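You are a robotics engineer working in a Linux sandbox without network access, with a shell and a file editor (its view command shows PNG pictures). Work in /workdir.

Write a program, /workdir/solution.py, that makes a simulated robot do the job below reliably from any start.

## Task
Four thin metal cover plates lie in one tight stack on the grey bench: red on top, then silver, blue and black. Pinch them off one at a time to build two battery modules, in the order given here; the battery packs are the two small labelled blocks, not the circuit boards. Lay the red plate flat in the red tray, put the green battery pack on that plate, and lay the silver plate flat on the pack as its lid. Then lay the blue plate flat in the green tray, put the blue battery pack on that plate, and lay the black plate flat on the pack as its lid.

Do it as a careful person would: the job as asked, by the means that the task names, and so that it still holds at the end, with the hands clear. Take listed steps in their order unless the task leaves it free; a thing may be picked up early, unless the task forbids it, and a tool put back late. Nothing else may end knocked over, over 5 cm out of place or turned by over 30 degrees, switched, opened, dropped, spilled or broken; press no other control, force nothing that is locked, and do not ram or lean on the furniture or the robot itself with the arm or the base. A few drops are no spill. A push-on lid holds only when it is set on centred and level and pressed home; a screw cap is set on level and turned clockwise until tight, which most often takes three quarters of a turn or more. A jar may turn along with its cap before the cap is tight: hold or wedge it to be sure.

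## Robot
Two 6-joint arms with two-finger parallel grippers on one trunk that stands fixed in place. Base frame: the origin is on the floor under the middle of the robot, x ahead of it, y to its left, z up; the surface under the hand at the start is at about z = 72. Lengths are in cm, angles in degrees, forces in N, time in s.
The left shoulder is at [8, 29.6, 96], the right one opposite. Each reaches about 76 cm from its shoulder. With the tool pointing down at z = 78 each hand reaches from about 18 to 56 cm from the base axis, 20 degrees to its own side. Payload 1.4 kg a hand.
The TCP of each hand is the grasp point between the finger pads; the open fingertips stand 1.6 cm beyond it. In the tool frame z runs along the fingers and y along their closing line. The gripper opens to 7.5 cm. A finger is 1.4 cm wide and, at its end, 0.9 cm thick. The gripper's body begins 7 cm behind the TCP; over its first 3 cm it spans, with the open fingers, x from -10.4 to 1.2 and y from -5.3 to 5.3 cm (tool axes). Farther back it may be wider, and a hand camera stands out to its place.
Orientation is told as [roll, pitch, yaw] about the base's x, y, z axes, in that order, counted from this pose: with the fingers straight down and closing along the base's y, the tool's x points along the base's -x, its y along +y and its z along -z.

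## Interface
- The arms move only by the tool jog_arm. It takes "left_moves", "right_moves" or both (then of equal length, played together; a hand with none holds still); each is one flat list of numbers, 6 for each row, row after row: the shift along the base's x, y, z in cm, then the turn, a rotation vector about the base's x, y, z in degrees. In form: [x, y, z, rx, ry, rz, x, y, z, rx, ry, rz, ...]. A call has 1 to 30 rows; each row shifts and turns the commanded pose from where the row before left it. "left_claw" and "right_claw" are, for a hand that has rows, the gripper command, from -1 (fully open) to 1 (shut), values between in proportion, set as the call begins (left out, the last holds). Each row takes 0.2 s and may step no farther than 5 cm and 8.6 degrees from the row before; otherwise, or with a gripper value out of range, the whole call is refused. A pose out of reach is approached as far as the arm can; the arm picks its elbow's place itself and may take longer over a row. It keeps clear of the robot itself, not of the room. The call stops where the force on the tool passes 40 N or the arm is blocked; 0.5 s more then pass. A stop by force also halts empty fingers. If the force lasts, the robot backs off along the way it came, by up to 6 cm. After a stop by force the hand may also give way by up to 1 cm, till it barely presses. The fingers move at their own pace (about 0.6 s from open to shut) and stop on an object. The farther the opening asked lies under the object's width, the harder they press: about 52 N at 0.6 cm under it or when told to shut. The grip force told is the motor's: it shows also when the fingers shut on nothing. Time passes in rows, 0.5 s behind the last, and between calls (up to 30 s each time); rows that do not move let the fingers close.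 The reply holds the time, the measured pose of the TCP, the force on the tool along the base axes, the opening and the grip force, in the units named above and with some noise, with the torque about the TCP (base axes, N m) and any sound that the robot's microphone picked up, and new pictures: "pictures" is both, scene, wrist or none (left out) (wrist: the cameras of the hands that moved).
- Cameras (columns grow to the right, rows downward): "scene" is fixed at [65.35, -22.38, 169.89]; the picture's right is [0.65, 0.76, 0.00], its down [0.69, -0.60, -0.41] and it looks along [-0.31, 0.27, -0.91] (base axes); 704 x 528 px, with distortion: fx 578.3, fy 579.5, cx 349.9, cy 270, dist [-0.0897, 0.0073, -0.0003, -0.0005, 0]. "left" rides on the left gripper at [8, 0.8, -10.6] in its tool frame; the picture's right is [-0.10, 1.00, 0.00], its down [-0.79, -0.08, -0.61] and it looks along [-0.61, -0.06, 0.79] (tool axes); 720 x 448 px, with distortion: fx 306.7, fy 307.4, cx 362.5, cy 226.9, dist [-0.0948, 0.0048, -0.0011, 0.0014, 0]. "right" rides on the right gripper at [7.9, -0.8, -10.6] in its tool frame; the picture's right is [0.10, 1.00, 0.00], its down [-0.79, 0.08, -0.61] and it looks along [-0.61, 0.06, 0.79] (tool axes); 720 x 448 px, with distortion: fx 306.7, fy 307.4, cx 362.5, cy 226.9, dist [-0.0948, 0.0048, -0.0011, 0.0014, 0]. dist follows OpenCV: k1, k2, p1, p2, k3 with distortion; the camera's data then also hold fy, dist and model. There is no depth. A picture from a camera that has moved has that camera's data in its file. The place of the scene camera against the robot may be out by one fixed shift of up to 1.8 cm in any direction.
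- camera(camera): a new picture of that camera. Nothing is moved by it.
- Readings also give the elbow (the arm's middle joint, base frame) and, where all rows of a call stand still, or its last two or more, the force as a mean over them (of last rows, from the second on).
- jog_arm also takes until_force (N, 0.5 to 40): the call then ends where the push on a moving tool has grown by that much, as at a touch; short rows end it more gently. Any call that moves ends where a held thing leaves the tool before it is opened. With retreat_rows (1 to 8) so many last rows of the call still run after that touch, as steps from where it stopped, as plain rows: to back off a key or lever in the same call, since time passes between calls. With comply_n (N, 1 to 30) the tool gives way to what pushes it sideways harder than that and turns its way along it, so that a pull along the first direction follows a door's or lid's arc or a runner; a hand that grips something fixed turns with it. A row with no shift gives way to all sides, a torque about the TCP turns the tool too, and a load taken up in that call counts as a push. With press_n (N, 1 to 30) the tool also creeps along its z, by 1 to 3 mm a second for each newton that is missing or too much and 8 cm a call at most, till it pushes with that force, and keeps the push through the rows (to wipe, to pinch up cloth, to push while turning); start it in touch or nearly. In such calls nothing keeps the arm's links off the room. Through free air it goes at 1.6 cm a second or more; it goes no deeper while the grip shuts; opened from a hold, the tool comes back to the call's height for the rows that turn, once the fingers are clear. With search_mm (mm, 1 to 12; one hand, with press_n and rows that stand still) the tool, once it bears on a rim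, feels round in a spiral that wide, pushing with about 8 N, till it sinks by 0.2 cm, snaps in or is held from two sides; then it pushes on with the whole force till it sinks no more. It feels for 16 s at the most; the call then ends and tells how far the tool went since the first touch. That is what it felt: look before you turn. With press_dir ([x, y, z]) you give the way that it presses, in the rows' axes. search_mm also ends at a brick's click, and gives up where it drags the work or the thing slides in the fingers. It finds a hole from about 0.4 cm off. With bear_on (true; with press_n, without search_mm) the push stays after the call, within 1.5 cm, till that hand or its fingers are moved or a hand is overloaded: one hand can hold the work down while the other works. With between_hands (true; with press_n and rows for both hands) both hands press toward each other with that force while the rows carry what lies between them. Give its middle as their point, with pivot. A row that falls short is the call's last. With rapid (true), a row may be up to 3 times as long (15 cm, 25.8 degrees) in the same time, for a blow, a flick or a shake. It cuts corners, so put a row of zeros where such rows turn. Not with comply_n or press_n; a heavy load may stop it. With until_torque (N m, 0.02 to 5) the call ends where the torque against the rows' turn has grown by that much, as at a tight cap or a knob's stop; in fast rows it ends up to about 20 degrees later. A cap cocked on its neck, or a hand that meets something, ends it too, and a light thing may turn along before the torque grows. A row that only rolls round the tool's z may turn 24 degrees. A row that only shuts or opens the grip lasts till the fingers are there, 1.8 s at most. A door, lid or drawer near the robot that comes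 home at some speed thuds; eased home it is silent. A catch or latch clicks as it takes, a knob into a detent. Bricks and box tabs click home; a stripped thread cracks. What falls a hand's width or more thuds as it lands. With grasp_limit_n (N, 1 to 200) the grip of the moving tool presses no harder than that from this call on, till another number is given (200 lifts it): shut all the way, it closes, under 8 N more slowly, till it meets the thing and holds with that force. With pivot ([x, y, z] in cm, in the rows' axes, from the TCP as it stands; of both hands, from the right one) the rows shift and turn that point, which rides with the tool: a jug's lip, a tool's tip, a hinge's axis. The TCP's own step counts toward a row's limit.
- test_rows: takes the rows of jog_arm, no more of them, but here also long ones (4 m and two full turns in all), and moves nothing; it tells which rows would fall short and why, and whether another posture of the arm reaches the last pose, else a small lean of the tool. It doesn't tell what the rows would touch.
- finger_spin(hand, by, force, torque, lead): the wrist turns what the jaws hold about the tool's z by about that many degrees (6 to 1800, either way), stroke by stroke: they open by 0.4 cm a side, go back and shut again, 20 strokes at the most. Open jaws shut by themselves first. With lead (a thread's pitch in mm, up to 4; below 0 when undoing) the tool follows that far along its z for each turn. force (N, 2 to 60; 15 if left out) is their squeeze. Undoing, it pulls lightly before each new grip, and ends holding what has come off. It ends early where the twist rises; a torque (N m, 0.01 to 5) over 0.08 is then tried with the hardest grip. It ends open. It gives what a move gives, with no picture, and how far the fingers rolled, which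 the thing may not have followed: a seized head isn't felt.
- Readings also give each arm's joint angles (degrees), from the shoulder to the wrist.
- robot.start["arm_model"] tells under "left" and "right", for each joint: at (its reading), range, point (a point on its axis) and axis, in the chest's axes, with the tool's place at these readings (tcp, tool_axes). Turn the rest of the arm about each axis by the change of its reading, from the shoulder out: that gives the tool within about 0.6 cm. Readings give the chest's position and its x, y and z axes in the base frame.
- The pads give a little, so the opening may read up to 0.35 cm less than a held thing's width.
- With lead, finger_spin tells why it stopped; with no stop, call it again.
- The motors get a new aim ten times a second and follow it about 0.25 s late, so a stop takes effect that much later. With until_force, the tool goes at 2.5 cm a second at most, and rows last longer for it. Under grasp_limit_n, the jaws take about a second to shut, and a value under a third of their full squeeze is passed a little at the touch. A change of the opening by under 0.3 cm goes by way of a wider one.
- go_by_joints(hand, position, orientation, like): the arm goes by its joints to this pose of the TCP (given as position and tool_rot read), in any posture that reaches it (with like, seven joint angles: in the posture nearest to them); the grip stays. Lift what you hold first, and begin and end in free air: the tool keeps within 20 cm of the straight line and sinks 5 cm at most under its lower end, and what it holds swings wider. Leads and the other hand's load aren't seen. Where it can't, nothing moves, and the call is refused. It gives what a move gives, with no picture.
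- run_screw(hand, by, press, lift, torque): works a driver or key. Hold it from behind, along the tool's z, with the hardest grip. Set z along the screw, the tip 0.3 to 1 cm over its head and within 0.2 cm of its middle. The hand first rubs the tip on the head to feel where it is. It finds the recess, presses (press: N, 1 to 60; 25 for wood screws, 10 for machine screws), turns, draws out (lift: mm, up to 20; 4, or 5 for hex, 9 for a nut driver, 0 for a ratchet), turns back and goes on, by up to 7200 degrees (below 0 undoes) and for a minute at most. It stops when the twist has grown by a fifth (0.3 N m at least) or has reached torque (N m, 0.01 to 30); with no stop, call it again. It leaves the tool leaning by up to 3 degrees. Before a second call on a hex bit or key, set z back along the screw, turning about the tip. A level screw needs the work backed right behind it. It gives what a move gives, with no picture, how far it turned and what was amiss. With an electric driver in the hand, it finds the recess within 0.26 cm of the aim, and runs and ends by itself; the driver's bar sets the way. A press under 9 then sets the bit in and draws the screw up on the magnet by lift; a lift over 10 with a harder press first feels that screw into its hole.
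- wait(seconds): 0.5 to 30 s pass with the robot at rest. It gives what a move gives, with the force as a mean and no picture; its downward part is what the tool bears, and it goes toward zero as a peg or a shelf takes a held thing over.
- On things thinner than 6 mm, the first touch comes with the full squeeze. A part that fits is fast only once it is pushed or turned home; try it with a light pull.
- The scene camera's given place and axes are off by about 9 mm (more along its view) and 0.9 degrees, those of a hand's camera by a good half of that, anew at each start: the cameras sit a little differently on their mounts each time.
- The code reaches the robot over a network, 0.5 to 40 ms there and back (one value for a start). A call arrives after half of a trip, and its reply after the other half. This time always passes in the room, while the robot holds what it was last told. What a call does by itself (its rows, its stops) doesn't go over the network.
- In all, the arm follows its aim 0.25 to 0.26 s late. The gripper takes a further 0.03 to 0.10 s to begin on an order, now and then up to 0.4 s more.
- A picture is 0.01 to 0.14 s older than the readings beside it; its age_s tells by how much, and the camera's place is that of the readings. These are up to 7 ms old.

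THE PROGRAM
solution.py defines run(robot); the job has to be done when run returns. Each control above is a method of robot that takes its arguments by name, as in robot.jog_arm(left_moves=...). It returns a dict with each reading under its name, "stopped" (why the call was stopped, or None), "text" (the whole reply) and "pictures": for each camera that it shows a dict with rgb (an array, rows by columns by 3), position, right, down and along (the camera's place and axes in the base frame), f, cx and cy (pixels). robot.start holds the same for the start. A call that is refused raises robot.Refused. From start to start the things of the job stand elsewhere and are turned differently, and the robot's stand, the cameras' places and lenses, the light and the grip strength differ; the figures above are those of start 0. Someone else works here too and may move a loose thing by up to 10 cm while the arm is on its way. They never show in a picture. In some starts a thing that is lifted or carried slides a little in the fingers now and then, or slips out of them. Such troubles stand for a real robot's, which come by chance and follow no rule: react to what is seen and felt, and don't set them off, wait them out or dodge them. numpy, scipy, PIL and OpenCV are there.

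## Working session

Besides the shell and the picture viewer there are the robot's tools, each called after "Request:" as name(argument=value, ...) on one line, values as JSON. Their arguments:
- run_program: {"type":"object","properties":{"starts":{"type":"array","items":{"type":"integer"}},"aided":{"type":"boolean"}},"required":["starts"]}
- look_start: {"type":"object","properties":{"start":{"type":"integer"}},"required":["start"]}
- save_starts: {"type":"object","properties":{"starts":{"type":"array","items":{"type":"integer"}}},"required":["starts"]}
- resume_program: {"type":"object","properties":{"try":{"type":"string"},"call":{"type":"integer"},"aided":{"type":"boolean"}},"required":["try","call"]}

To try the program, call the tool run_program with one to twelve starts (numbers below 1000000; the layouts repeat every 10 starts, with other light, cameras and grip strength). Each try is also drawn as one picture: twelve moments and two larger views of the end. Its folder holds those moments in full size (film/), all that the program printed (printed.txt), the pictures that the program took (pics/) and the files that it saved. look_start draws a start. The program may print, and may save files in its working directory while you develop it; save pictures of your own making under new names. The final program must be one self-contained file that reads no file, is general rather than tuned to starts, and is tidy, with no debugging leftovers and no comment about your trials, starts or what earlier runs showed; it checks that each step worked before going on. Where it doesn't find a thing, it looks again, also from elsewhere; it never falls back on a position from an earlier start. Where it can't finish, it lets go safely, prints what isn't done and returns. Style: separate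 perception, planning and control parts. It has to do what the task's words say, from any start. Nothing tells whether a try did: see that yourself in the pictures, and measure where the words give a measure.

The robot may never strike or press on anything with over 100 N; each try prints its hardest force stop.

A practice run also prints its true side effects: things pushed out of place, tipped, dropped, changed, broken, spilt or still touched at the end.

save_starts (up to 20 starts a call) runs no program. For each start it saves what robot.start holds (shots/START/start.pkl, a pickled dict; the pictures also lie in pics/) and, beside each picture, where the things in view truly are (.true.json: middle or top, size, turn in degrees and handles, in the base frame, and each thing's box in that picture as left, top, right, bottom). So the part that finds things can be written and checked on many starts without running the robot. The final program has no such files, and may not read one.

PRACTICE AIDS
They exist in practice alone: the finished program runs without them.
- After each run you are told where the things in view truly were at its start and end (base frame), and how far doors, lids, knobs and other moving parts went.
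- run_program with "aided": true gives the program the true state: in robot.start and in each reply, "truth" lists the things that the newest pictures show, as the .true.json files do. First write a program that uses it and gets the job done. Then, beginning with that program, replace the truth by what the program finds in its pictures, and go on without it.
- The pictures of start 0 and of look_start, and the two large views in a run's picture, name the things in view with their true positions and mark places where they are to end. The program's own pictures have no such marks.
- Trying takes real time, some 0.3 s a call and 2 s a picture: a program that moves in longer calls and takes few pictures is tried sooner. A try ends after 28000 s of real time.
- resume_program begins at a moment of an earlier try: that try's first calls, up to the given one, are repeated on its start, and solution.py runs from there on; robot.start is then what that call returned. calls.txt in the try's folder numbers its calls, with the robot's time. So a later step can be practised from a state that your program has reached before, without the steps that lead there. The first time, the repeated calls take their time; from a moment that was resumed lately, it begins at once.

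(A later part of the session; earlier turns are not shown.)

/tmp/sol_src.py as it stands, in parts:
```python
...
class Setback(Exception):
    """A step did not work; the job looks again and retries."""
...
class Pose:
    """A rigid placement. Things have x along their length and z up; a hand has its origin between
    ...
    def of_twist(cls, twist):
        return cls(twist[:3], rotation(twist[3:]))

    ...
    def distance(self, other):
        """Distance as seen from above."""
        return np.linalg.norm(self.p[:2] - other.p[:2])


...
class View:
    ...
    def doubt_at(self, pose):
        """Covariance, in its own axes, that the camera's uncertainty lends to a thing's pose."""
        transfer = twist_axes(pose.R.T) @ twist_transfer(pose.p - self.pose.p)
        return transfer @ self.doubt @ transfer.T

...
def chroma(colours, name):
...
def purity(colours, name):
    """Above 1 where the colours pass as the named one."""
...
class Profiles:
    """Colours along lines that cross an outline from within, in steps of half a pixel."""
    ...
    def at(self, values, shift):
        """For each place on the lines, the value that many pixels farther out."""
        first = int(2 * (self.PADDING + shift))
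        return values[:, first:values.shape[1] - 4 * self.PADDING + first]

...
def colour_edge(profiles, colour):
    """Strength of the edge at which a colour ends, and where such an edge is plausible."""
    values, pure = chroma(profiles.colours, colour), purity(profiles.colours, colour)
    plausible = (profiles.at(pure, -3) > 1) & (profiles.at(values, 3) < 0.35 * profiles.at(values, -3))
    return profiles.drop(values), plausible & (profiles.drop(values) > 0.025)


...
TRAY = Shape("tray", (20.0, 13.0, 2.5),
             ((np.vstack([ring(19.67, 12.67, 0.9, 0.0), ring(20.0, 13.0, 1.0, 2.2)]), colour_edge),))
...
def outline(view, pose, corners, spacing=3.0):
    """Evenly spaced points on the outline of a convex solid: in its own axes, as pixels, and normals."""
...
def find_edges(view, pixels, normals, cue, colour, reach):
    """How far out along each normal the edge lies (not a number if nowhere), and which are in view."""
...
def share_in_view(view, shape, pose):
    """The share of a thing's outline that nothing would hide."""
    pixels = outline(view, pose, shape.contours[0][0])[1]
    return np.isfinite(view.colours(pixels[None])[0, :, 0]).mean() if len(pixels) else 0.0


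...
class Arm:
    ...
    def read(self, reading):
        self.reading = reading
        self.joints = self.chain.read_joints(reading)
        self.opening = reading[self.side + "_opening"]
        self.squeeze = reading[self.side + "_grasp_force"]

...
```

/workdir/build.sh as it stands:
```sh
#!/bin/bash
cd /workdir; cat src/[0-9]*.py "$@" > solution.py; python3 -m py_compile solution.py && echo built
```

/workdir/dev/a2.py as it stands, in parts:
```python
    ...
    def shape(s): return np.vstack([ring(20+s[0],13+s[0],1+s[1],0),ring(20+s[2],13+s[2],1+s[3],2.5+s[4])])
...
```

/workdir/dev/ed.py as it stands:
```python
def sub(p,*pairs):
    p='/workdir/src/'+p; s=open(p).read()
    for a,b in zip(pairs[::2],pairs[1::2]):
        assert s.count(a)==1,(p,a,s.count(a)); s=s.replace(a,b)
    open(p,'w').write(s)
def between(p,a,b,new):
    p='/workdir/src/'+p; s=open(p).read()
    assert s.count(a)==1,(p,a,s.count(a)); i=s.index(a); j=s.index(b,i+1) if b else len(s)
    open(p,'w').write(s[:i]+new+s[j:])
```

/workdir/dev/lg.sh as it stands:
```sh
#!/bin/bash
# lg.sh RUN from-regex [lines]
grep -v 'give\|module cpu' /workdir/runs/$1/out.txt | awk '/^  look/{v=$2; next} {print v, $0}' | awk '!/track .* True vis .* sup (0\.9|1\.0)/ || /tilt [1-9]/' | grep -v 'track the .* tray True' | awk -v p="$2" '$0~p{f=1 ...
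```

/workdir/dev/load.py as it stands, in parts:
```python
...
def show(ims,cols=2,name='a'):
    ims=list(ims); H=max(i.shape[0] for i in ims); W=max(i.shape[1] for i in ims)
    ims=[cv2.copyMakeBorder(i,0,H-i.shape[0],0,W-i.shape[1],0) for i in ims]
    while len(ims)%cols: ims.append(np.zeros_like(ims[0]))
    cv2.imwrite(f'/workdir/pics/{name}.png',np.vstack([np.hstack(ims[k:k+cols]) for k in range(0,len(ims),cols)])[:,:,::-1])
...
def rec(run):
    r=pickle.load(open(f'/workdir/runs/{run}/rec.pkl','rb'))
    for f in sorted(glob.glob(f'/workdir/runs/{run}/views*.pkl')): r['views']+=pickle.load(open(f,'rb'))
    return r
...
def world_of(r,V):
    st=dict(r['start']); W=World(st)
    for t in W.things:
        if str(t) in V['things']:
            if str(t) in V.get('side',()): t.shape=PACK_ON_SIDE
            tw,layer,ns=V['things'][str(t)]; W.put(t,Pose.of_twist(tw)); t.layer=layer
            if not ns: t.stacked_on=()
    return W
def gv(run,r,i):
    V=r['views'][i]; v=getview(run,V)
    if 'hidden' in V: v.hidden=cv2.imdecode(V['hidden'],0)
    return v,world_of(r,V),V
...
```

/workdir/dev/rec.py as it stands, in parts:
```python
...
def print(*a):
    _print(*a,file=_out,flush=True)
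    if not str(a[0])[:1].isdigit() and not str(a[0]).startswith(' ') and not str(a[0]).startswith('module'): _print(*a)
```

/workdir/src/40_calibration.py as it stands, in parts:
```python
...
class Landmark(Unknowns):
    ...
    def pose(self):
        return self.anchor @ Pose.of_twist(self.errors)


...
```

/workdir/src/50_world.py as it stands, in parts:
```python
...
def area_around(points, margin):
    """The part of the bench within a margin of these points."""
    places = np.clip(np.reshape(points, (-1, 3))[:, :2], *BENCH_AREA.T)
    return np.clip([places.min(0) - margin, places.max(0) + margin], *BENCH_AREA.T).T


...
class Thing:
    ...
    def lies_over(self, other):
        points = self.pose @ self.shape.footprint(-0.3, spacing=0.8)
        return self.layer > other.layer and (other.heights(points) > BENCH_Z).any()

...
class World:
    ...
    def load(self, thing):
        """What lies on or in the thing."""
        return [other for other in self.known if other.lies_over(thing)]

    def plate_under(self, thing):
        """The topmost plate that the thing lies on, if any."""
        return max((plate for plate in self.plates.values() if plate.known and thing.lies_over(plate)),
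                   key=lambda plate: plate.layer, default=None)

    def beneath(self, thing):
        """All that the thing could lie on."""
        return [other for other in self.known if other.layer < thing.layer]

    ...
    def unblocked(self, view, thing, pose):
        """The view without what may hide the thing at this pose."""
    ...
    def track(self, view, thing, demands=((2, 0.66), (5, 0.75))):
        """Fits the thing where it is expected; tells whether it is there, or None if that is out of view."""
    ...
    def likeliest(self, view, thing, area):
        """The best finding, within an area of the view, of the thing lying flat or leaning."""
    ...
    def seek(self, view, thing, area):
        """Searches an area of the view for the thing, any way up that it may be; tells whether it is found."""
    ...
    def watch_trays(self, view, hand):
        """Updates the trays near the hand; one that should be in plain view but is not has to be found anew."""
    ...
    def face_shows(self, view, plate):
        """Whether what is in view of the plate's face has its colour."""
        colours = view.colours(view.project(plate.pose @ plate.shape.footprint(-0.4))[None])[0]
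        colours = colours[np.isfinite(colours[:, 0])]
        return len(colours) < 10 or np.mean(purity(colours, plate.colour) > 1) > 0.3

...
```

Request:
run_program(starts=[216,211,214,217], aided=true)

```text
start 216: the program ran to its end; ended at 998 s after 520 calls; force stops 0; side effects: none; picture: runs/039_start216/film.png
truly, at the start (base frame, cm): aluminium plate middle [44.0, -27.0, 72.7], turned -90.0 degrees; red rework tray middle [43.3, 8.1, 73.2], turned 19.0 degrees; battery pack middle [33.9, 29.2, 73.1], turned 43.0 degrees; aluminium plate middle [44.0, -27.0, 72.5], turned -90.0 degrees; aluminium plate middle [44.0, -27.0, 72.3], turned -90.0 degrees; green pass tray middle [47.2, -12.3, 73.2], turned -4.0 degrees; battery pack middle [60.3, 13.8, 73.1], turned -31.0 degrees; aluminium plate middle [44.0, -27.0, 72.1], turned -90.0 degrees; inspect button middle [65.0, 37.0, 78.7], slid to -0.0 (shut 0.0, open 0.4); circuit board middle [58.0, -27.0, 72.9], turned -86.0 degrees; engrave button middle [65.0, 45.0, 78.7], slid to -0.0 (shut 0.0, open 0.4); reset button middle [73.0, 34.5, 78.7], slid to -0.0 (shut 0.0, open 0.4); hex key middle [65.5, -31.0, 72.2], turned -85.0 degrees
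truly, at the end (base frame, cm): aluminium plate middle [42.9, 7.8, 72.5], turned -71.0 degrees; red rework tray middle [43.2, 8.1, 73.2], turned 19.0 degrees; aluminium plate middle [42.7, 7.5, 74.9], turned -71.0 degrees; aluminium plate middle [45.5, -12.3, 72.5], turned -4.0 degrees; green pass tray middle [47.2, -12.3, 73.2], turned -4.0 degrees; battery pack middle [45.4, -12.6, 73.7], turned -91.0 degrees; aluminium plate middle [45.4, -12.5, 74.9], turned -3.0 degrees; flash button middle [59.2, -49.0, 77.2], slid to -0.0 (shut 0.0, open 0.4); test button middle [59.2, -44.0, 77.2], slid to -0.0 (shut 0.0, open 0.4); engrave button middle [65.0, 45.0, 78.7], slid to -0.0 (shut 0.0, open 0.4); main switch middle [65.0, 55.0, 79.1], turned to 0.0 degrees (shut 0.0, open 90.0); inspect button middle [65.0, 37.0, 78.7], slid to -0.0 (shut 0.0, open 0.4); circuit board middle [58.0, -27.0, 72.9], turned -86.0 degrees; tester lid clamp middle [67.1, -61.8, 81.7], turned to 90.0 degrees (shut 0.0, open 90.0); hex key middle [65.5, -31.0, 72.2], turned -85.0 degrees; tester lid middle [72.8, -52.0, 80.0], turned to -0.0 degrees (shut 0.0, open 100.0)
truly, parts that move: inspect button slides from 0 (shut) to 4 (open) mm: -0 at the start, -0 to -0 on the way, -0 at the end; engrave button slides from 0 (shut) to 4 (open) mm: -0 at the start, -0 to -0 on the way, -0 at the end; reset button slides from 0 (shut) to 4 (open) mm: -0 at the start, -0 to -0 on the way, -0 at the end; main switch turns from 0 (shut) to 90 (open) degrees: 0 at the start, 0 to 0 on the way, 0 at the end; flash button slides from 0 (shut) to 4 (open) mm: -0 at the start, -0 to -0 on the way, -0 at the end; test button slides from 0 (shut) to 4 (open) mm: -0 at the start, -0 to -0 on the way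, -0 at the end; tester lid clamp turns from 0 (shut) to 90 (open) degrees: 90 at the start, 90 to 90 on the way, 90 at the end; kitchen scale tare button slides from 0 (shut) to 2 (open) mm: -0 at the start, -0 to -0 on the way, -0 at the end
FORCED DROP of the silver plate at n130 [ 1.25  3.    0.    0.    0.   -9.23]
ASIDE the green pack False
DRAG the red plate n163 [41.77  7.54 72.39] tilt 0 to [45.6  10.75 72.4 ]
DRAG the silver plate n181 [36.46  6.88 72.7 ] tilt 2 to [38.96  6.88 72.4 ]
ASIDE the silver plate False
FORCED DROP of the black plate at n427 [  1.63   4.03   0.     0.     0.   -31.95]
the right hand does not settle
the right hand does not settle
DRAG the black plate n471 [46.98 -8.37 74.49] tilt 3 to [45.23 -5.34 74.53]
end n520 t998 cpu 163

start 211: the program ran to its end; ended at 712 s after 403 calls; force stops 0; side effects: none; picture: runs/039_start211/film.png
truly, at the start (base frame, cm): aluminium plate middle [44.0, -27.0, 72.7], turned -90.0 degrees; red rework tray middle [33.6, 4.8, 73.2], turned -2.0 degrees; battery pack middle [47.9, 22.4, 73.1], turned 20.0 degrees; aluminium plate middle [44.0, -27.0, 72.5], turned -90.0 degrees; aluminium plate middle [44.0, -27.0, 72.3], turned -90.0 degrees; green pass tray middle [42.0, -13.0, 73.2], turned 0.0 degrees; battery pack middle [53.3, 5.0, 73.1], turned 2.0 degrees; aluminium plate middle [44.0, -27.0, 72.1], turned -90.0 degrees; flash button middle [59.2, -49.0, 77.2], slid to -0.0 (shut 0.0, open 0.4); test button middle [59.2, -44.0, 77.2], slid to -0.0 (shut 0.0, open 0.4); inspect button middle [65.0, 37.0, 78.7], slid to -0.0 (shut 0.0, open 0.4); tester lid clamp middle [67.1, -61.8, 81.7], turned to 90.0 degrees (shut 0.0, open 90.0); circuit board middle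 [58.0, -27.0, 72.9], turned -86.0 degrees; engrave button middle [65.0, 45.0, 78.7], slid to -0.0 (shut 0.0, open 0.4); reset button middle [73.0, 34.5, 78.7], slid to -0.0 (shut 0.0, open 0.4); tester lid middle [72.8, -52.0, 80.0], turned to -0.0 degrees (shut 0.0, open 100.0)
truly, at the end (base frame, cm): aluminium plate middle [33.3, 5.3, 72.5], turned -91.0 degrees; red rework tray middle [33.4, 4.8, 73.2], turned -2.0 degrees; aluminium plate middle [32.7, 5.5, 74.9], turned -90.0 degrees; aluminium plate middle [37.6, -14.3, 72.5], turned -89.0 degrees; green pass tray middle [42.3, -13.0, 73.2], turned 0.0 degrees; battery pack middle [37.5, -13.9, 73.7], turned 1.0 degrees; aluminium plate middle [37.2, -13.7, 74.9], turned -89.0 degrees; test button middle [59.2, -44.0, 77.2], slid to -0.0 (shut 0.0, open 0.4); engrave button middle [65.0, 45.0, 78.7], slid to -0.0 (shut 0.0, open 0.4); main switch middle [65.0, 55.0, 79.1], turned to 0.0 degrees (shut 0.0, open 90.0); circuit board middle [58.0, -27.0, 72.9], turned -86.0 degrees; inspect button middle [65.0, 37.0, 78.7], slid to -0.0 (shut 0.0, open 0.4); tester lid clamp middle [67.1, -61.8, 81.7], turned to 90.0 degrees (shut 0.0, open 90.0); hex key middle [65.5, -31.0, 72.2], turned -85.0 degrees
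truly, parts that move: flash button slides from 0 (shut) to 4 (open) mm: -0 at the start, -0 to -0 on the way, -0 at the end; test button slides from 0 (shut) to 4 (open) mm: -0 at the start, -0 to -0 on the way, -0 at the end; inspect button slides from 0 (shut) to 4 (open) mm: -0 at the start, -0 to -0 on the way, -0 at the end; tester lid clamp turns from 0 (shut) to 90 (open) degrees: 90 at the start, 90 to 90 on the way, 90 at the end; engrave button slides from 0 (shut) to 4 (open) mm: -0 at the start, -0 to -0 on the way, -0 at the end; reset button slides from 0 (shut) to 4 (open) mm: -0 at the start, -0 to -0 on the way, -0 at the end; tester lid turns from 0 (shut) to 100 (open) degrees: -0 at the start, -0 to -0 on the way, -0 at the end; main switch turns from 0 (shut) to 90 (open) degrees: 0 at the start, 0 to 0 on the way, 0 at the end
FORCED DROP of the green pack at n87 [  4.32  -4.37   0.     0.     0.   -25.81]
FORCED DROP of the black plate at n251 [-3.49 -4.77  0.    0.    0.   21.63]
ASIDE the blue pack False
DRAG the blue plate n281 [ 42.47 -13.19  72.4 ] tilt 0 to [ 37.77 -14.9   72.4 ]
ASIDE the black plate False
end n403 t712 cpu 99

start 214: the program ran to its end; ended at 753 s after 431 calls; force stops 0; side effects: none; picture: runs/039_start214/film.png
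truly, at the start (base frame, cm): aluminium plate middle [44.0, -27.0, 72.7], turned -90.0 degrees; red rework tray middle [36.7, 6.7, 73.2], turned 98.0 degrees; battery pack middle [45.4, 34.8, 73.1], turned -132.0 degrees; aluminium plate middle [44.0, -27.0, 72.5], turned -90.0 degrees; aluminium plate middle [44.0, -27.0, 72.3], turned -90.0 degrees; green pass tray middle [42.0, -13.0, 73.2], turned 0.0 degrees; battery pack middle [52.5, 16.1, 73.1], turned 24.0 degrees; aluminium plate middle [44.0, -27.0, 72.1], turned -90.0 degrees; circuit board middle [58.0, -27.0, 72.9], turned -86.0 degrees; hex key middle [65.5, -31.0, 72.2], turned -85.0 degrees; test button middle [59.2, -44.0, 77.2], slid to -0.0 (shut 0.0, open 0.4); flash button middle [59.2, -49.0, 77.2], slid to -0.0 (shut 0.0, open 0.4)
truly, at the end (base frame, cm): aluminium plate middle [36.2, 9.1, 72.5], turned -82.0 degrees; red rework tray middle [36.7, 6.7, 73.2], turned 98.0 degrees; aluminium plate middle [35.9, 8.8, 74.9], turned -82.0 degrees; aluminium plate middle [42.2, -12.9, 72.5], turned -90.0 degrees; green pass tray middle [42.3, -13.0, 73.2], turned 0.0 degrees; battery pack middle [42.1, -13.1, 73.7], turned 1.0 degrees; aluminium plate middle [41.8, -12.9, 74.9], turned -89.0 degrees; flash button middle [59.2, -49.0, 77.2], slid to -0.0 (shut 0.0, open 0.4); test button middle [59.2, -44.0, 77.2], slid to -0.0 (shut 0.0, open 0.4); engrave button middle [65.0, 45.0, 78.7], slid to -0.0 (shut 0.0, open 0.4); main switch middle [65.0, 55.0, 79.1], turned to 0.0 degrees (shut 0.0, open 90.0); inspect button middle [65.0, 37.0, 78.7], slid to -0.0 (shut 0.0, open 0.4); circuit board middle [58.0, -27.0, 72.9], turned -86.0 degrees; tester lid clamp middle [67.1, -61.8, 81.7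], turned to 90.0 degrees (shut 0.0, open 90.0); hex key middle [65.5, -31.0, 72.2], turned -85.0 degrees; tester lid middle [72.8, -52.0, 80.0], turned to -0.0 degrees (shut 0.0, open 100.0)
truly, parts that move: test button slides from 0 (shut) to 4 (open) mm: -0 at the start, -0 to -0 on the way, -0 at the end; flash button slides from 0 (shut) to 4 (open) mm: -0 at the start, -0 to -0 on the way, -0 at the end; engrave button slides from 0 (shut) to 4 (open) mm: -0 at the start, -0 to -0 on the way, -0 at the end; main switch turns from 0 (shut) to 90 (open) degrees: 0 at the start, 0 to 0 on the way, 0 at the end; inspect button slides from 0 (shut) to 4 (open) mm: -0 at the start, -0 to -0 on the way, -0 at the end; tester lid clamp turns from 0 (shut) to 90 (open) degrees: 90 at the start, 90 to 90 on the way, 90 at the end; tester lid turns from 0 (shut) to 100 (open) degrees: -0 at the start, -0 to -0 on the way, -0 at the end; kitchen scale tare button slides from 0 (shut) to 2 (open) mm: -0 at the start, -0 to -0 on the way, -0 at the end
FORCED DROP of the red plate at n54 [-2.33 -3.19  0.    0.    0.   13.65]
DRAG the red plate n64 [31.8   9.12 72.44] tilt 2 to [35.3   9.12 72.4 ]
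the left arm stopped: stopped in row 9 (left hand): the held thing left the tool; the commanded pose is now the measured one
FORCED DROP of the silver plate at n162 [-3.7  -3.14  0.    0.    0.    7.64]
the red plate did not stay behind
the red plate did not stay behind
the right arm stopped: stopped in row 7 (right hand): the held thing left the tool; the commanded pose is now the measured one
the right hand lost its load
end n431 t753 cpu 98

start 217: the program ran to its end; ended at 809 s after 370 calls; force stops 0; side effects: none; picture: runs/039_start217/film.png
truly, at the start (base frame, cm): aluminium plate middle [44.0, -22.0, 72.7], turned -90.0 degrees; red rework tray middle [42.0, 7.0, 73.2], turned 0.0 degrees; battery pack middle [34.2, 20.5, 73.1], turned 45.0 degrees; aluminium plate middle [44.0, -22.0, 72.5], turned -90.0 degrees; aluminium plate middle [44.0, -22.0, 72.3], turned -90.0 degrees; green pass tray middle [42.0, -8.0, 73.2], turned 0.0 degrees; battery pack middle [50.3, 25.2, 73.1], turned -169.0 degrees; aluminium plate middle [44.0, -22.0, 72.1], turned -90.0 degrees; circuit board middle [58.0, -22.0, 72.9], turned -86.0 degrees; test button middle [59.2, -39.0, 77.2], slid to -0.0 (shut 0.0, open 0.4); hex key middle [65.5, -26.0, 72.2], turned -85.0 degrees; inspect button middle [65.0, 42.0, 78.7], slid to -0.0 (shut 0.0, open 0.4)
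truly, at the end (base frame, cm): aluminium plate middle [40.3, 7.0, 72.5], turned -45.0 degrees; red rework tray middle [42.3, 7.4, 73.2], turned 0.0 degrees; aluminium plate middle [40.2, 7.0, 74.9], turned -45.0 degrees; aluminium plate middle [40.0, -7.9, 72.5], turned -90.0 degrees; green pass tray middle [41.8, -8.0, 73.2], turned 0.0 degrees; battery pack middle [50.3, 25.2, 73.1], turned -169.0 degrees; aluminium plate middle [44.5, -22.0, 72.1], turned -89.0 degrees; test button middle [59.2, -39.0, 77.2], slid to -0.0 (shut 0.0, open 0.4); engrave button middle [65.0, 50.0, 78.7], slid to -0.0 (shut 0.0, open 0.4); inspect button middle [65.0, 42.0, 78.7], slid to -0.0 (shut 0.0, open 0.4); tester lid clamp middle [67.1, -56.8, 81.7], turned to 90.0 degrees (shut 0.0, open 90.0); main switch middle [65.0, 60.0, 79.1], turned to 0.0 degrees (shut 0.0, open 90.0); circuit board middle [58.0, -22.0, 72.9], turned -86.0 degrees; tester lid middle [72.8, -47.0, 80.0], turned to -0.0 degrees (shut 0.0, open 100.0); hex key middle [65.5, -26.0, 72.2], turned -85.0 degrees
truly, parts that move: test button slides from 0 (shut) to 4 (open) mm: -0 at the start, -0 to -0 on the way, -0 at the end; inspect button slides from 0 (shut) to 4 (open) mm: -0 at the start, -0 to -0 on the way, -0 at the end; engrave button slides from 0 (shut) to 4 (open) mm: -0 at the start, -0 to -0 on the way, -0 at the end; main switch turns from 0 (shut) to 90 (open) degrees: 0 at the start, 0 to 0 on the way, 0 at the end; flash button slides from 0 (shut) to 4 (open) mm: -0 at the start, -0 to -0 on the way, -0 at the end; tester lid clamp turns from 0 (shut) to 90 (open) degrees: 90 at the start, 90 to 90 on the way, 90 at the end; tester lid turns from 0 (shut) to 100 (open) degrees: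 -0 at the start, -0 to -0 on the way, -0 at the end; kitchen scale tare button slides from 0 (shut) to 2 (open) mm: -0 at the start, -0 to -0 on the way, -0 at the end
the right arm stopped: stopped in row 8 (right hand): the held thing left the tool; the commanded pose is now the measured one
the left arm stopped: stopped in row 10 (left hand): the held thing left the tool; the commanded pose is now the measured one
FORCED DROP of the blue plate at n211 [-2.01 -2.33  0.    0.    0.   -6.09]
the green tray is not where it was
the green tray is not where it was
the green tray is not where it was
the green tray is not where it was
the green tray is not where it was
the green tray is not where it was
the green tray is not where it was
the green tray is not where it was
the green tray is not where it was
the green tray is not where it was
the green tray is not where it was
the green tray is not where it was
Not done: the blue pack on the blue plate.
Not done: the black plate on the blue pack.
end n370 t809 cpu 118
```

```bash
cd /workdir; awk '/FORCED DROP/{f=1} f' runs/039_start217/out.txt | grep -v 'give' | cut -c1-150 | head -70
```

```text
FORCED DROP of the blue plate at n211 [-2.01 -2.33  0.    0.    0.   -6.09]
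  let go n211 t386 [ 14.   -10.37   1.08   0.19   0.   129.25]
 FIND the blue plate n212 [ 33.61  52.61 -19.91  -0.91]
  look v44 right n215 t391 cpu 0.5
    seek the blue plate  True cpu 2.6 merit 0.91 vis 0.72 at [ 43.09 -10.28  72.4 ] err [ 0.68 -0.46 -0.  ] yaw -1 tilt 0/0
  look v45 right n217 t396 cpu 0.7
    track the blue plate True vis 1.00 sup 0.88 sur 4 err [ 0.64 -0.32 -0.01] yaw -1 tilt 0/0
  module cpu 1.0 [-2.  -0.   0.4  0.   0.  90. ]
 TAKE the blue plate n217 t396 right shallow risk 0.6 strain 0.0 [0.  0.  0.1 0.  0.  0. ]
  look v46 right n220 t404 cpu 0.4
    track the blue plate True vis 0.68 sup 0.86 sur 1 err [ 0.64 -0.32 -0.01] yaw -0 tilt 0/0
  look v47 right n222 t407 cpu 0.4
    track the blue plate True vis 0.65 sup 0.78 sur 2 err [ 0.63 -0.33 -0.01] yaw -0 tilt 0/0
    track the green tray True vis 0.68 sup 0.79 sur 6 err [ 0.71 -0.26  0.08] yaw -1 tilt 0/0
  look v48 right n234 t422 cpu 0.3
    track the blue plate True vis 0.49 sup 0.97 sur 5 err [ 0.66 -0.35 -0.02] yaw -0 tilt 0/0
  felt -0.06 deeper 0.00 [ 0.   -0.   -0.06 -0.    0.   -0.  ]
    shut [-0.13 -0.17 -0.08] 4.92 22.2
  pinch True n236 t426 [-0.13 -0.17 -0.08 -0.03 -0.07 -0.04] 4.92 22.2
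  look v49 right n240 t431 cpu 0.5
  let go n244 t438 [-0.1  -0.08 -0.02  0.23  0.    0.12]
  look v50 right n249 t443 cpu 0.5
    track the blue plate True vis 1.00 sup 0.80 sur 0 err [ 0.81 -0.47 -0.  ] yaw -0 tilt 0/0
  RESULT the blue plate [-0.12 -0.11 -0.03  0.15  0.06  0.48]
    track the green tray False vis 0.84 sup 0.58 sur 8 err [ 0.89 -0.27  0.08] yaw -1 tilt 0/0
    seek the green tray  False cpu 0.3 merit 0.70 vis 0.83 at [42.45 -8.82 72.  ] 
  look v51 left n253 t458 cpu 0.5
the green tray is not where it was
 FIND the green tray n253 [ 31.7   53.7  -19.26   2.74]
  look v52 right n257 t470 cpu 0.3
    seek the green tray  True cpu 0.5 merit 0.88 vis 0.66 at [42.41 -8.16 72.  ] err [ 0.61 -0.16  0.05] yaw -1 tilt 0/0
  look v53 right n259 t473 cpu 1.0
    track the green tray False vis 0.84 sup 0.60 sur 7 err [ 0.66 -0.16  0.06] yaw -1 tilt 0/0
    seek the green tray  False cpu 0.3 merit 0.69 vis 0.83 at [42.44 -8.83 72.  ] 
  look v54 left n263 t487 cpu 0.5
the green tray is not where it was
 FIND the green tray n263 [ 31.46  53.46 -19.16   2.84]
  look v55 right n267 t499 cpu 0.6
    seek the green tray  True cpu 0.6 merit 0.89 vis 0.67 at [42.4  -8.18 72.  ] err [ 0.6  -0.18  0.05] yaw -1 tilt 0/0
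  look v56 right n269 t502 cpu 0.7
    track the green tray False vis 0.84 sup 0.56 sur 7 err [ 0.65 -0.16  0.05] yaw -1 tilt 0/0
    seek the green tray  False cpu 0.2 merit 0.69 vis 0.83 at [42.46 -8.82 72.  ] 
  look v57 left n273 t516 cpu 0.4
the green tray is not where it was
 FIND the green tray n273 [ 31.45  53.45 -19.15   2.85]
  look v58 right n277 t528 cpu 0.6
    seek the green tray  True cpu 0.5 merit 0.89 vis 0.68 at [42.39 -8.18 72.  ] err [ 0.6  -0.18  0.05] yaw -1 tilt 0/0
  look v59 right n279 t531 cpu 1.1
    track the green tray False vis 0.85 sup 0.59 sur 7 err [ 0.67 -0.14  0.05] yaw -1 tilt 0/0
    seek the green tray  False cpu 0.3 merit 0.67 vis 0.84 at [42.45 -8.8  72.  ] 
  look v60 left n283 t546 cpu 0.5
the green tray is not where it was
 FIND the green tray n283 [ 31.47  53.47 -19.14   2.86]
  look v61 right n287 t557 cpu 0.6
    seek the green tray  True cpu 0.8 merit 0.89 vis 0.67 at [42.44 -8.2  72.  ] err [ 0.65 -0.2   0.05] yaw -1 tilt 0/0
  look v62 right n289 t561 cpu 0.9
    track the green tray False vis 0.85 sup 0.59 sur 6 err [ 0.65 -0.16  0.05] yaw -1 tilt 0/0
    seek the green tray  False cpu 0.3 merit 0.71 vis 0.84 at [42.46 -8.76 72.  ] 
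  look v63 left n293 t575 cpu 0.5
the green tray is not where it was
 FIND the green tray n293 [ 31.45  53.45 -19.16   2.84]
  look v64 right n297 t587 cpu 0.4
    seek the green tray  True cpu 0.6 merit 0.89 vis 0.68 at [42.39 -8.19 72.  ] err [ 0.6  -0.2   0.05] yaw -1 tilt 0/0
  look v65 right n299 t590 cpu 1.1
    track the green tray False vis 0.85 sup 0.59 sur 7 err [ 0.66 -0.13  0.05] yaw -1 tilt 0/0
    seek the green tray  False cpu 0.3 merit 0.68 vis 0.83 at [42.45 -8.79 72.  ] 
  look v66 left n303 t605 cpu 0.4
the green tray is not where it was
 FIND the green tray n303 [ 31.46  53.46 -19.13   2.87]
  look v67 right n307 t616 cpu 0.7
```

```bash
cd /workdir; cat > dev/s5.py <<'EOF'
exec(open('/workdir/dev/load.py').read())
run=sys.argv[1]; r=rec(run); ims=[]
for a in sys.argv[2:]:
    i,j,c=a.split(':'); v,W,V=gv(run,r,int(i)); W=world_of(r,r['views'][int(j)]); t=W.trays[c]
    im=v.rgb.copy(); cv2.drawContours(im,cv2.findContours(v.hidden,cv2.RETR_LIST,cv2.CHAIN_APPROX_NONE)[0],-1,(255,0,255),1)
    pts,px,nr=outline(v,t.pose,TRAY.contours[0][0]); off,vis=find_edges(W.unblocked(v,t,t.pose),px,nr,colour_edge,c,8)
    for p,n,o,s in zip(px,nr,off,vis):
        if s: cv2.circle(im,tuple(np.round(p).astype(int)),1,(255,255,0) if np.isfinite(o) else (255,0,0),-1)
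        if np.isfinite(o): cv2.circle(im,tuple(np.round(p+o*n).astype(int)),0,(0,255,255),-1)
    ims.append(im)
show(ims,2)
EOF
python3 dev/s5.py 039_start217 51:50:green 53:53:green
```

```text
(no output)
```

View /workdir/pics/a.png

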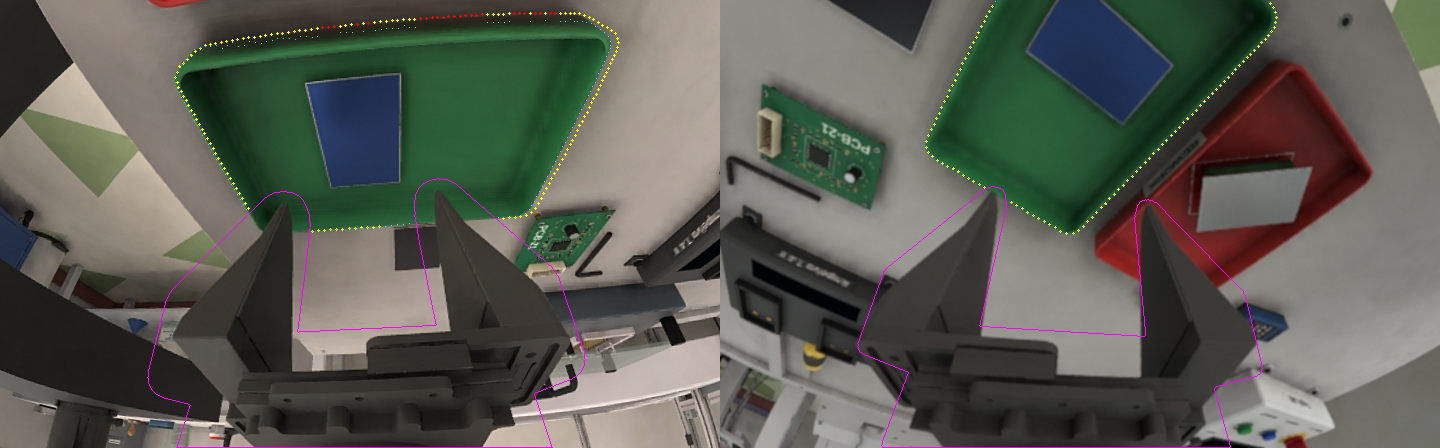

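```bash
cd /workdir; cat > /tmp/z.py <<'EOF'
exec(open('/workdir/dev/load.py').read())
run='039_start217'; r=rec(run); v,W,V=gv(run,r,51)
im=v.rgb[0:110,330:640]; im=np.clip(im.astype(float)*1.8,0,255).astype(np.uint8)
p=np.clip(purity(v.image,'green')[0:110,330:640]*80,0,255).astype(np.uint8)
show([cv2.resize(im,None,fx=4,fy=4,interpolation=cv2.INTER_NEAREST),cv2.resize(np.dstack([p]*3),None,fx=4,fy=4,interpolation=cv2.INTER_NEAREST)],1)
for y in range(10,50,2): print(y,v.rgb[y,450],v.image[y,450],'%.3f %.2f'%(chroma(v.image[y,450],'green'),purity(v.image[y,450],'green')))
EOF
python3 /tmp/z.py
```

```text
10 [69 62 57] [0.46 0.44 0.43] -0.049 -0.65
12 [61 55 50] [0.4  0.39 0.38] -0.047 -0.69
14 [57 52 46] [0.38 0.37 0.35] -0.048 -0.75
16 [55 50 45] [0.36 0.35 0.34] -0.040 -0.65
18 [48 43 36] [0.32 0.31 0.27] -0.077 -1.43
20 [42 39 29] [0.28 0.28 0.22] -0.086 -1.80
22 [39 37 27] [0.26 0.26 0.21] -0.074 -1.62
24 [38 37 26] [0.25 0.26 0.2 ] -0.069 -1.54
26 [35 40 25] [0.23 0.28 0.19] -0.009 -0.20
28 [37 50 30] [0.24 0.35 0.23] 0.086 1.71
30 [38 63 35] [0.25 0.45 0.27] 0.196 3.42
32 [44 80 47] [0.29 0.57 0.36] 0.277 3.96
34 [49 94 55] [0.32 0.67 0.42] 0.343 4.31
36 [ 57 108  64] [0.38 0.77 0.49] 0.390 4.30
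38 [ 61 119  72] [0.4  0.84 0.55] 0.414 4.19
40 [ 58 112  69] [0.38 0.8  0.53] 0.377 4.00
42 [48 85 53] [0.32 0.6  0.4 ] 0.279 3.71
44 [34 68 41] [0.22 0.48 0.31] 0.238 3.97
46 [36 72 43] [0.24 0.51 0.33] 0.257 4.08
48 [38 75 45] [0.25 0.53 0.34] 0.265 4.06
```

View /workdir/pics/a.png

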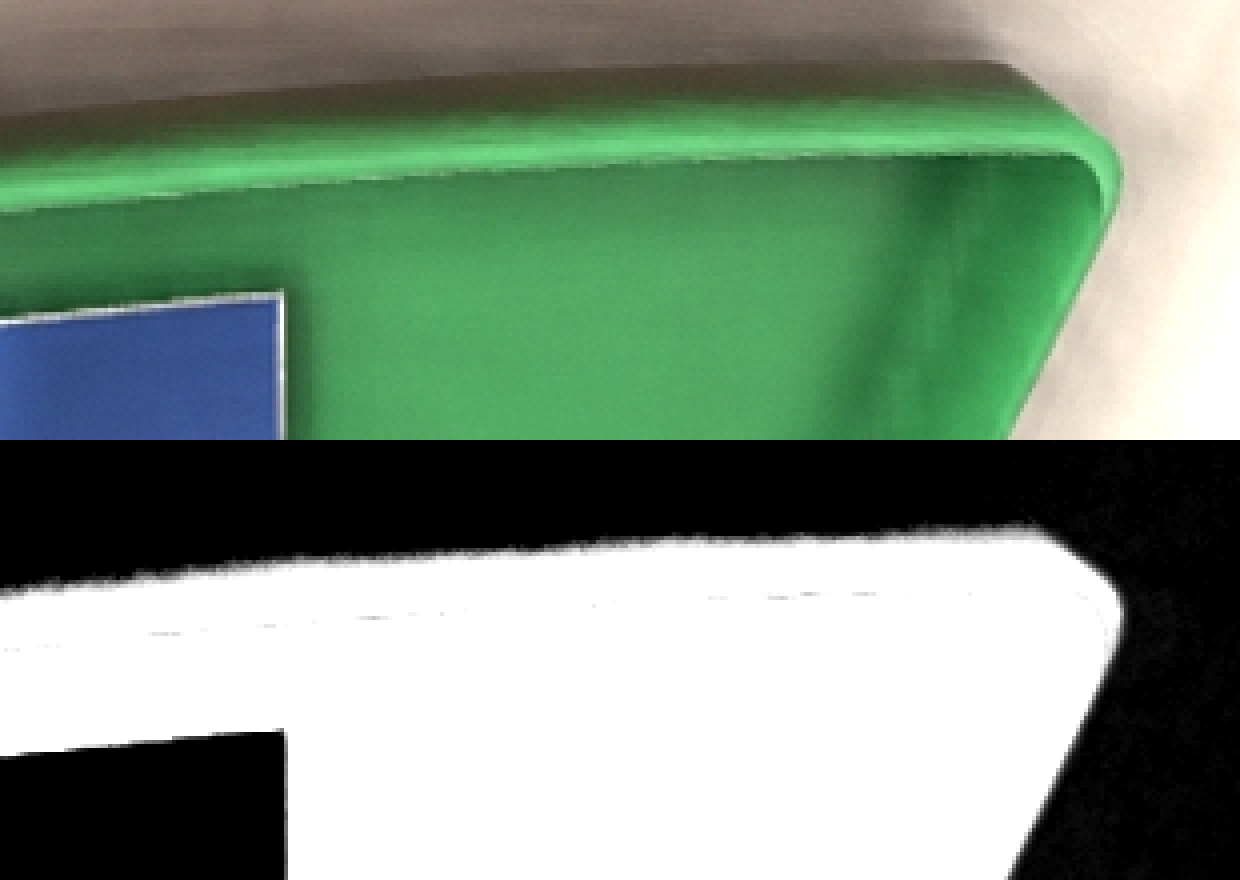

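```bash
cd /workdir; cat > dev/s6.py <<'EOF'
exec(open('/workdir/dev/load.py').read())
rows=[]
for k,run in enumerate(sys.argv[1:]):
    run=os.path.basename(run)
    try: r=rec(run)
    except Exception: continue
    for i,V in enumerate(r['views']):
        if V['cam']=='scene' or i<3 or i%2==0 and not run.endswith('217') or 'hidden' not in V: continue
        v,W,V=gv(run,r,i)
        for t in W.trays.values():
            if not t.known or t.pose.distance(Pose.of_twist(V['hand']))>24: continue
            c=W.unblocked(v,t,t.pose)
            pts,px,nr=outline(v,t.pose,TRAY.contours[0][0])
            if not len(px): continue
            P=Profiles(c,px,nr,8); s,pl=colour_edge(P,t.colour); val=chroma(P.colours,t.colour)
            off,vis=find_edges(c,px,nr,colour_edge,t.colour,8)
            ok=np.isfinite(off)&vis
            if ok.sum()<30: continue
            b=np.clip(np.round((np.nan_to_num(off)+8)*2).astype(int),0,s.shape[1]-1); R=np.arange(len(px))
            tot=(P.at(val,-4)-P.at(val,4))[R,b]
            for o,d,tt in zip(off[ok],s[R,b][ok],tot[ok]): rows.append((k,i,t.colour=='green',o,d,tt))
A=np.array(rows); pickle.dump(A,open('/tmp/A.pkl','wb'))
for g in (0,1):
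    B=A[A[:,2]==g]; sh=B[:,4]/np.maximum(B[:,5],1e-3)
    print('green' if g else 'red',len(B))
    for lo,hi in zip([0,.25,.3,.35,.4,.45,.5,.6,.7,.8],[.25,.3,.35,.4,.45,.5,.6,.7,.8,99]):
        m=(sh>=lo)&(sh<hi); print('  sharp %.2f-%.2f n %6d inlier %.2f median off %.1f'%(lo,hi,m.sum(),(np.abs(B[m,3])<1.5).mean(),np.median(B[m,3])))
for k in np.unique(A[:,0]):
    B=A[(A[:,0]==k)&(np.abs(A[:,3])<1.5)]; print(int(k),np.percentile(B[:,4]/np.maximum(B[:,5],1e-3),[5,25,50]),end=' ')
EOF
python3 dev/s6.py runs/039* runs/036* runs/025* runs/020* runs/019* 2>&1 | tail -30
```

```text
red 67052
  sharp 0.00-0.25 n    419 inlier 0.00 median off -8.0
  sharp 0.25-0.30 n    130 inlier 0.22 median off -4.6
  sharp 0.30-0.35 n    641 inlier 0.66 median off 0.1
  sharp 0.35-0.40 n   3356 inlier 0.76 median off 0.1
  sharp 0.40-0.45 n   6133 inlier 0.78 median off 0.1
  sharp 0.45-0.50 n  11124 inlier 0.80 median off 0.1
  sharp 0.50-0.60 n  29188 inlier 0.81 median off 0.1
  sharp 0.60-0.70 n  12524 inlier 0.80 median off 0.2
  sharp 0.70-0.80 n   2519 inlier 0.82 median off 0.2
  sharp 0.80-99.00 n    428 inlier 0.69 median off 0.4
green 54369
  sharp 0.00-0.25 n    142 inlier 0.08 median off 2.0
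  sharp 0.25-0.30 n    348 inlier 0.39 median off -0.6
  sharp 0.30-0.35 n   1584 inlier 0.50 median off -0.3
  sharp 0.35-0.40 n   4126 inlier 0.65 median off -0.2
  sharp 0.40-0.45 n   6560 inlier 0.73 median off -0.1
  sharp 0.45-0.50 n   8883 inlier 0.77 median off -0.0
  sharp 0.50-0.60 n  20041 inlier 0.78 median off 0.1
  sharp 0.60-0.70 n   9625 inlier 0.77 median off 0.1
  sharp 0.70-0.80 n   2040 inlier 0.76 median off 0.0
  sharp 0.80-99.00 n    598 inlier 0.82 median off 0.0
0 [nan nan nan] 1 [nan nan nan] 2 [nan nan nan] 3 [nan nan nan] 4 [nan nan nan] 5 [nan nan nan] 6 [nan nan nan] 7 [nan nan nan] 8 [nan nan nan] 9 [nan nan nan] 10 [nan nan nan] 11 [nan nan nan] 12 [nan nan nan] 13 [nan nan nan] 14 [nan nan nan] 15 [nan nan nan] 16 [nan nan nan] 17 [nan nan nan] 18 [nan nan nan] 19 [nan nan nan] 20 [nan nan nan] 21 [nan nan nan] 22 [nan nan nan] 
```

```bash
cd /workdir; cat > /tmp/e.py <<'EOF'
exec(open('/workdir/dev/ed.py').read())
between('50_world.py','    def watch_trays(','    def face_shows(','''    def watch_trays(self, view, hand):
        """Updates the trays near the hand; one that is not even faintly seen in plain view has to be found anew."""
        near = [tray for tray in self.trays.values() if tray.known and tray.pose.distance(hand) < 24]
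        for tray in sorted(near, key=lambda tray: tray.pose.distance(hand)):
            area = area_around(tray.pose.p, 13)
            if self.track(view, tray) is False and not self.seek(view, tray, area):
                faint = self.likeliest(view, tray, area)
                if share_in_view(view, TRAY, tray.pose) > 0.6 and not (faint and faint.pose.distance(tray.pose) < 2):
                    tray.whereabouts = area
                    raise Setback(f"{tray} is not where it was")

''')
EOF
python3 /tmp/e.py; awk 'length>120{print FILENAME": "FNR": "length}' src/*.py
cat > /tmp/z.py <<'EOF'
exec(open('/workdir/dev/rp.py').read())
run='039_start217'; r=rec(run)
for i in (51,54,57):
    v,W,V=gv(run,r,i); W=world_of(r,r['views'][i-1]); 
    W.calibration.doubt=lambda view,l:view.doubt_at(l.pose)+np.diag([.1,.1,.03,.1,.1,.3])**2
    W.calibration.add=lambda *a:None
    W.watch_trays(v,Pose.of_twist(V['hand'])); print(i,'ok')
EOF
python3 /tmp/z.py; dev/lg.sh 039_start214 'FORCED DROP of the silver' 50;
```

```text
51 ok
54 ok
57 ok
v39 FORCED DROP of the silver plate at n162 [-3.7  -3.14  0.    0.    0.    7.64]
v39   let go n162 t305 [  -2.06   -3.02    2.82    0.55   -0.71 -171.57]
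v39  FIND the silver plate n163 [21.97 40.97  1.36 20.36]
v40     seek the silver plate  True cpu 3.6 merit 0.85 vis 0.59 at [31.02 11.65 74.74] err [-1.09  0.06  0.04] yaw -0 tilt 3/4
v41     track the silver plate True vis 0.87 sup 1.00 sur 5 err [-1.02  0.19  0.04] yaw 0 tilt 3/4
v41     track the red plate None  err [-0.95  0.19 -0.01] yaw 0 tilt 0/0
v42  TAKE the silver plate n173 t331 left shallow risk 3.5 strain 0.0 [0.  0.  0.1 0.  0.  0. ]
v43     track the silver plate True vis 1.00 sup 1.00 sur 1 err [-1.    0.25  0.04] yaw -0 tilt 3/4
v44     track the silver plate True vis 1.00 sup 0.99 sur 2 err [-0.99  0.29  0.04] yaw -0 tilt 3/4
v45     track the silver plate True vis 0.92 sup 0.99 sur 0 err [-1.09  0.3   0.04] yaw 1 tilt 3/4
v45   felt -0.14 deeper 0.00 [-0.    0.   -0.14  0.85  0.    0.  ]
v45     shut [-0.   -0.05 -0.03] 4.91 21.9
v45   pinch True n202 t375 [-0.   -0.05 -0.03  0.06 -0.05  0.08] 4.91 21.9
v46 the red plate did not stay behind
v46   let go n209 t383 [ 0.08 -0.08 -0.02  0.16  0.02  0.07]
v47     track the silver plate True vis 1.00 sup 0.99 sur 0 err [-1.08  0.33  0.04] yaw 0 tilt 3/4
v47   RESULT the silver plate [ 0.05 -0.1   0.01  0.65  0.26 -0.83]
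v48  TAKE the silver plate n217 t393 left shallow risk 4.0 strain 0.0 [0.8 0.  0.1 0.  0.  0. ]
v49     track the silver plate True vis 1.00 sup 0.98 sur 0 err [-1.08  0.32  0.04] yaw 0 tilt 3/4
v50     track the silver plate True vis 1.00 sup 1.00 sur 1 err [-1.08  0.33  0.04] yaw 0 tilt 3/4
v51     track the silver plate True vis 0.87 sup 0.95 sur 0 err [-1.08  0.23  0.04] yaw 0 tilt 3/4
v51   felt -0.21 deeper -0.02 [ 0.    0.   -0.21  0.89 -0.   -0.  ]
v51     shut [ 0.07 -0.03  0.03] 4.88 26.2
v51   pinch True n237 t420 [ 0.07 -0.03  0.03 -0.28 -0.23 -0.19] 4.88 26.2
v53     seek the red plate  False cpu 2.5 merit 0.63 vis 0.76 at [32.48 13.81 74.56] 
v53 the red plate did not stay behind
v53   let go n247 t436 [ 0.04  0.02 -0.12  0.08  0.35 -0.05]
v54     track the silver plate True vis 1.00 sup 0.97 sur 0 err [-1.02  0.27  0.05] yaw 1 tilt 3/4
v54   RESULT the silver plate [ 0.05 -0.06  0.01  0.36 -0.01 -1.5 ]
v55  TAKE the silver plate n255 t445 left shallow risk 4.0 strain 0.0 [-0.8  0.   0.1  0.   0.   0. ]
v56     track the silver plate True vis 1.00 sup 0.94 sur 0 err [-1.02  0.26  0.05] yaw 1 tilt 4/4
v57     track the silver plate True vis 1.00 sup 0.91 sur 1 err [-1.02  0.29  0.05] yaw 1 tilt 4/4
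v58     track the silver plate True vis 0.81 sup 0.95 sur 0 err [-1.02  0.19  0.05] yaw 1 tilt 4/4
v58   felt -0.25 deeper -0.04 [-0.    0.   -0.25  0.25 -0.   -0.  ]
v58     shut [ 0.   -0.02  0.  ] 4.85 25.8
v58   pinch True n276 t475 [ 0.   -0.02  0.   -0.02  0.07  0.17] 4.85 25.8
v60   let go n285 t488 [ 0.09 -0.01  0.02  0.1  -0.14  0.04]
v61   RESULT the silver plate [-0.   -0.01  0.01 -0.01 -0.11 -0.26]
v61  TAKE the blue plate n290 t494 right shallow risk 0.6 strain 0.0 [0.  0.  0.1 0.  0.  0. ]
v64     track the blue plate True vis 0.91 sup 0.87 sur 4 err [-0.33  0.08  0.2 ] yaw 1 tilt 0/0
v64   felt 0.06 deeper -0.04 [ 0.    0.    0.06 -0.1   0.   -0.  ]
v64     shut [-0.16 -0.08  0.02] 4.9 20.9
v64   pinch True n310 t532 [-0.16 -0.08  0.02 -0.16  0.12  0.21] 4.9 20.9
v66   let go n319 t545 [-0.15  0.07 -0.11  0.21  0.17  0.43]
v67   RESULT the blue plate [-0.16 -0.14 -0.01  0.07  0.04  0.89]
v68  TAKE the blue pack n329 t567 left deep risk 1.4 strain 0.0 [ -0.36   0.     0.76  37.42  -0.   176.07]
v70   clasp True n336 t581 [ 0.01  0.01 -0.16  0.11 -0.03 -0.01] 3.72 45.2
v71   let go n344 t597 [-0.08 -0.01  0.07 -0.07  0.51  0.25]
v72   RESULT the blue pack [ 0.11 -0.02  0.    0.01  0.04  0.8 ]
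v73     track the blue pack True vis 0.70 sup 0.74 sur 4 err [-0.82  0.15 -0.02] yaw 1 tilt 0/0
```

```bash
cd /workdir; cat > /tmp/e.py <<'EOF'
exec(open('/workdir/dev/ed.py').read())
between('50_world.py','    def plate_under(','    def beneath(','''    def plate_under(self, thing):
        """The topmost plate that the thing lies close upon, if any."""
        plates = [plate for plate in self.plates.values()
                  if plate.known and thing.lies_over(plate) and thing.pose.p[2] < plate.pose.p[2] + 0.8]
        return max(plates, key=lambda plate: plate.layer, default=None)

''')
EOF
python3 /tmp/e.py; ./build.sh dev/rec.py dev/hook.py
```

```text
built
```

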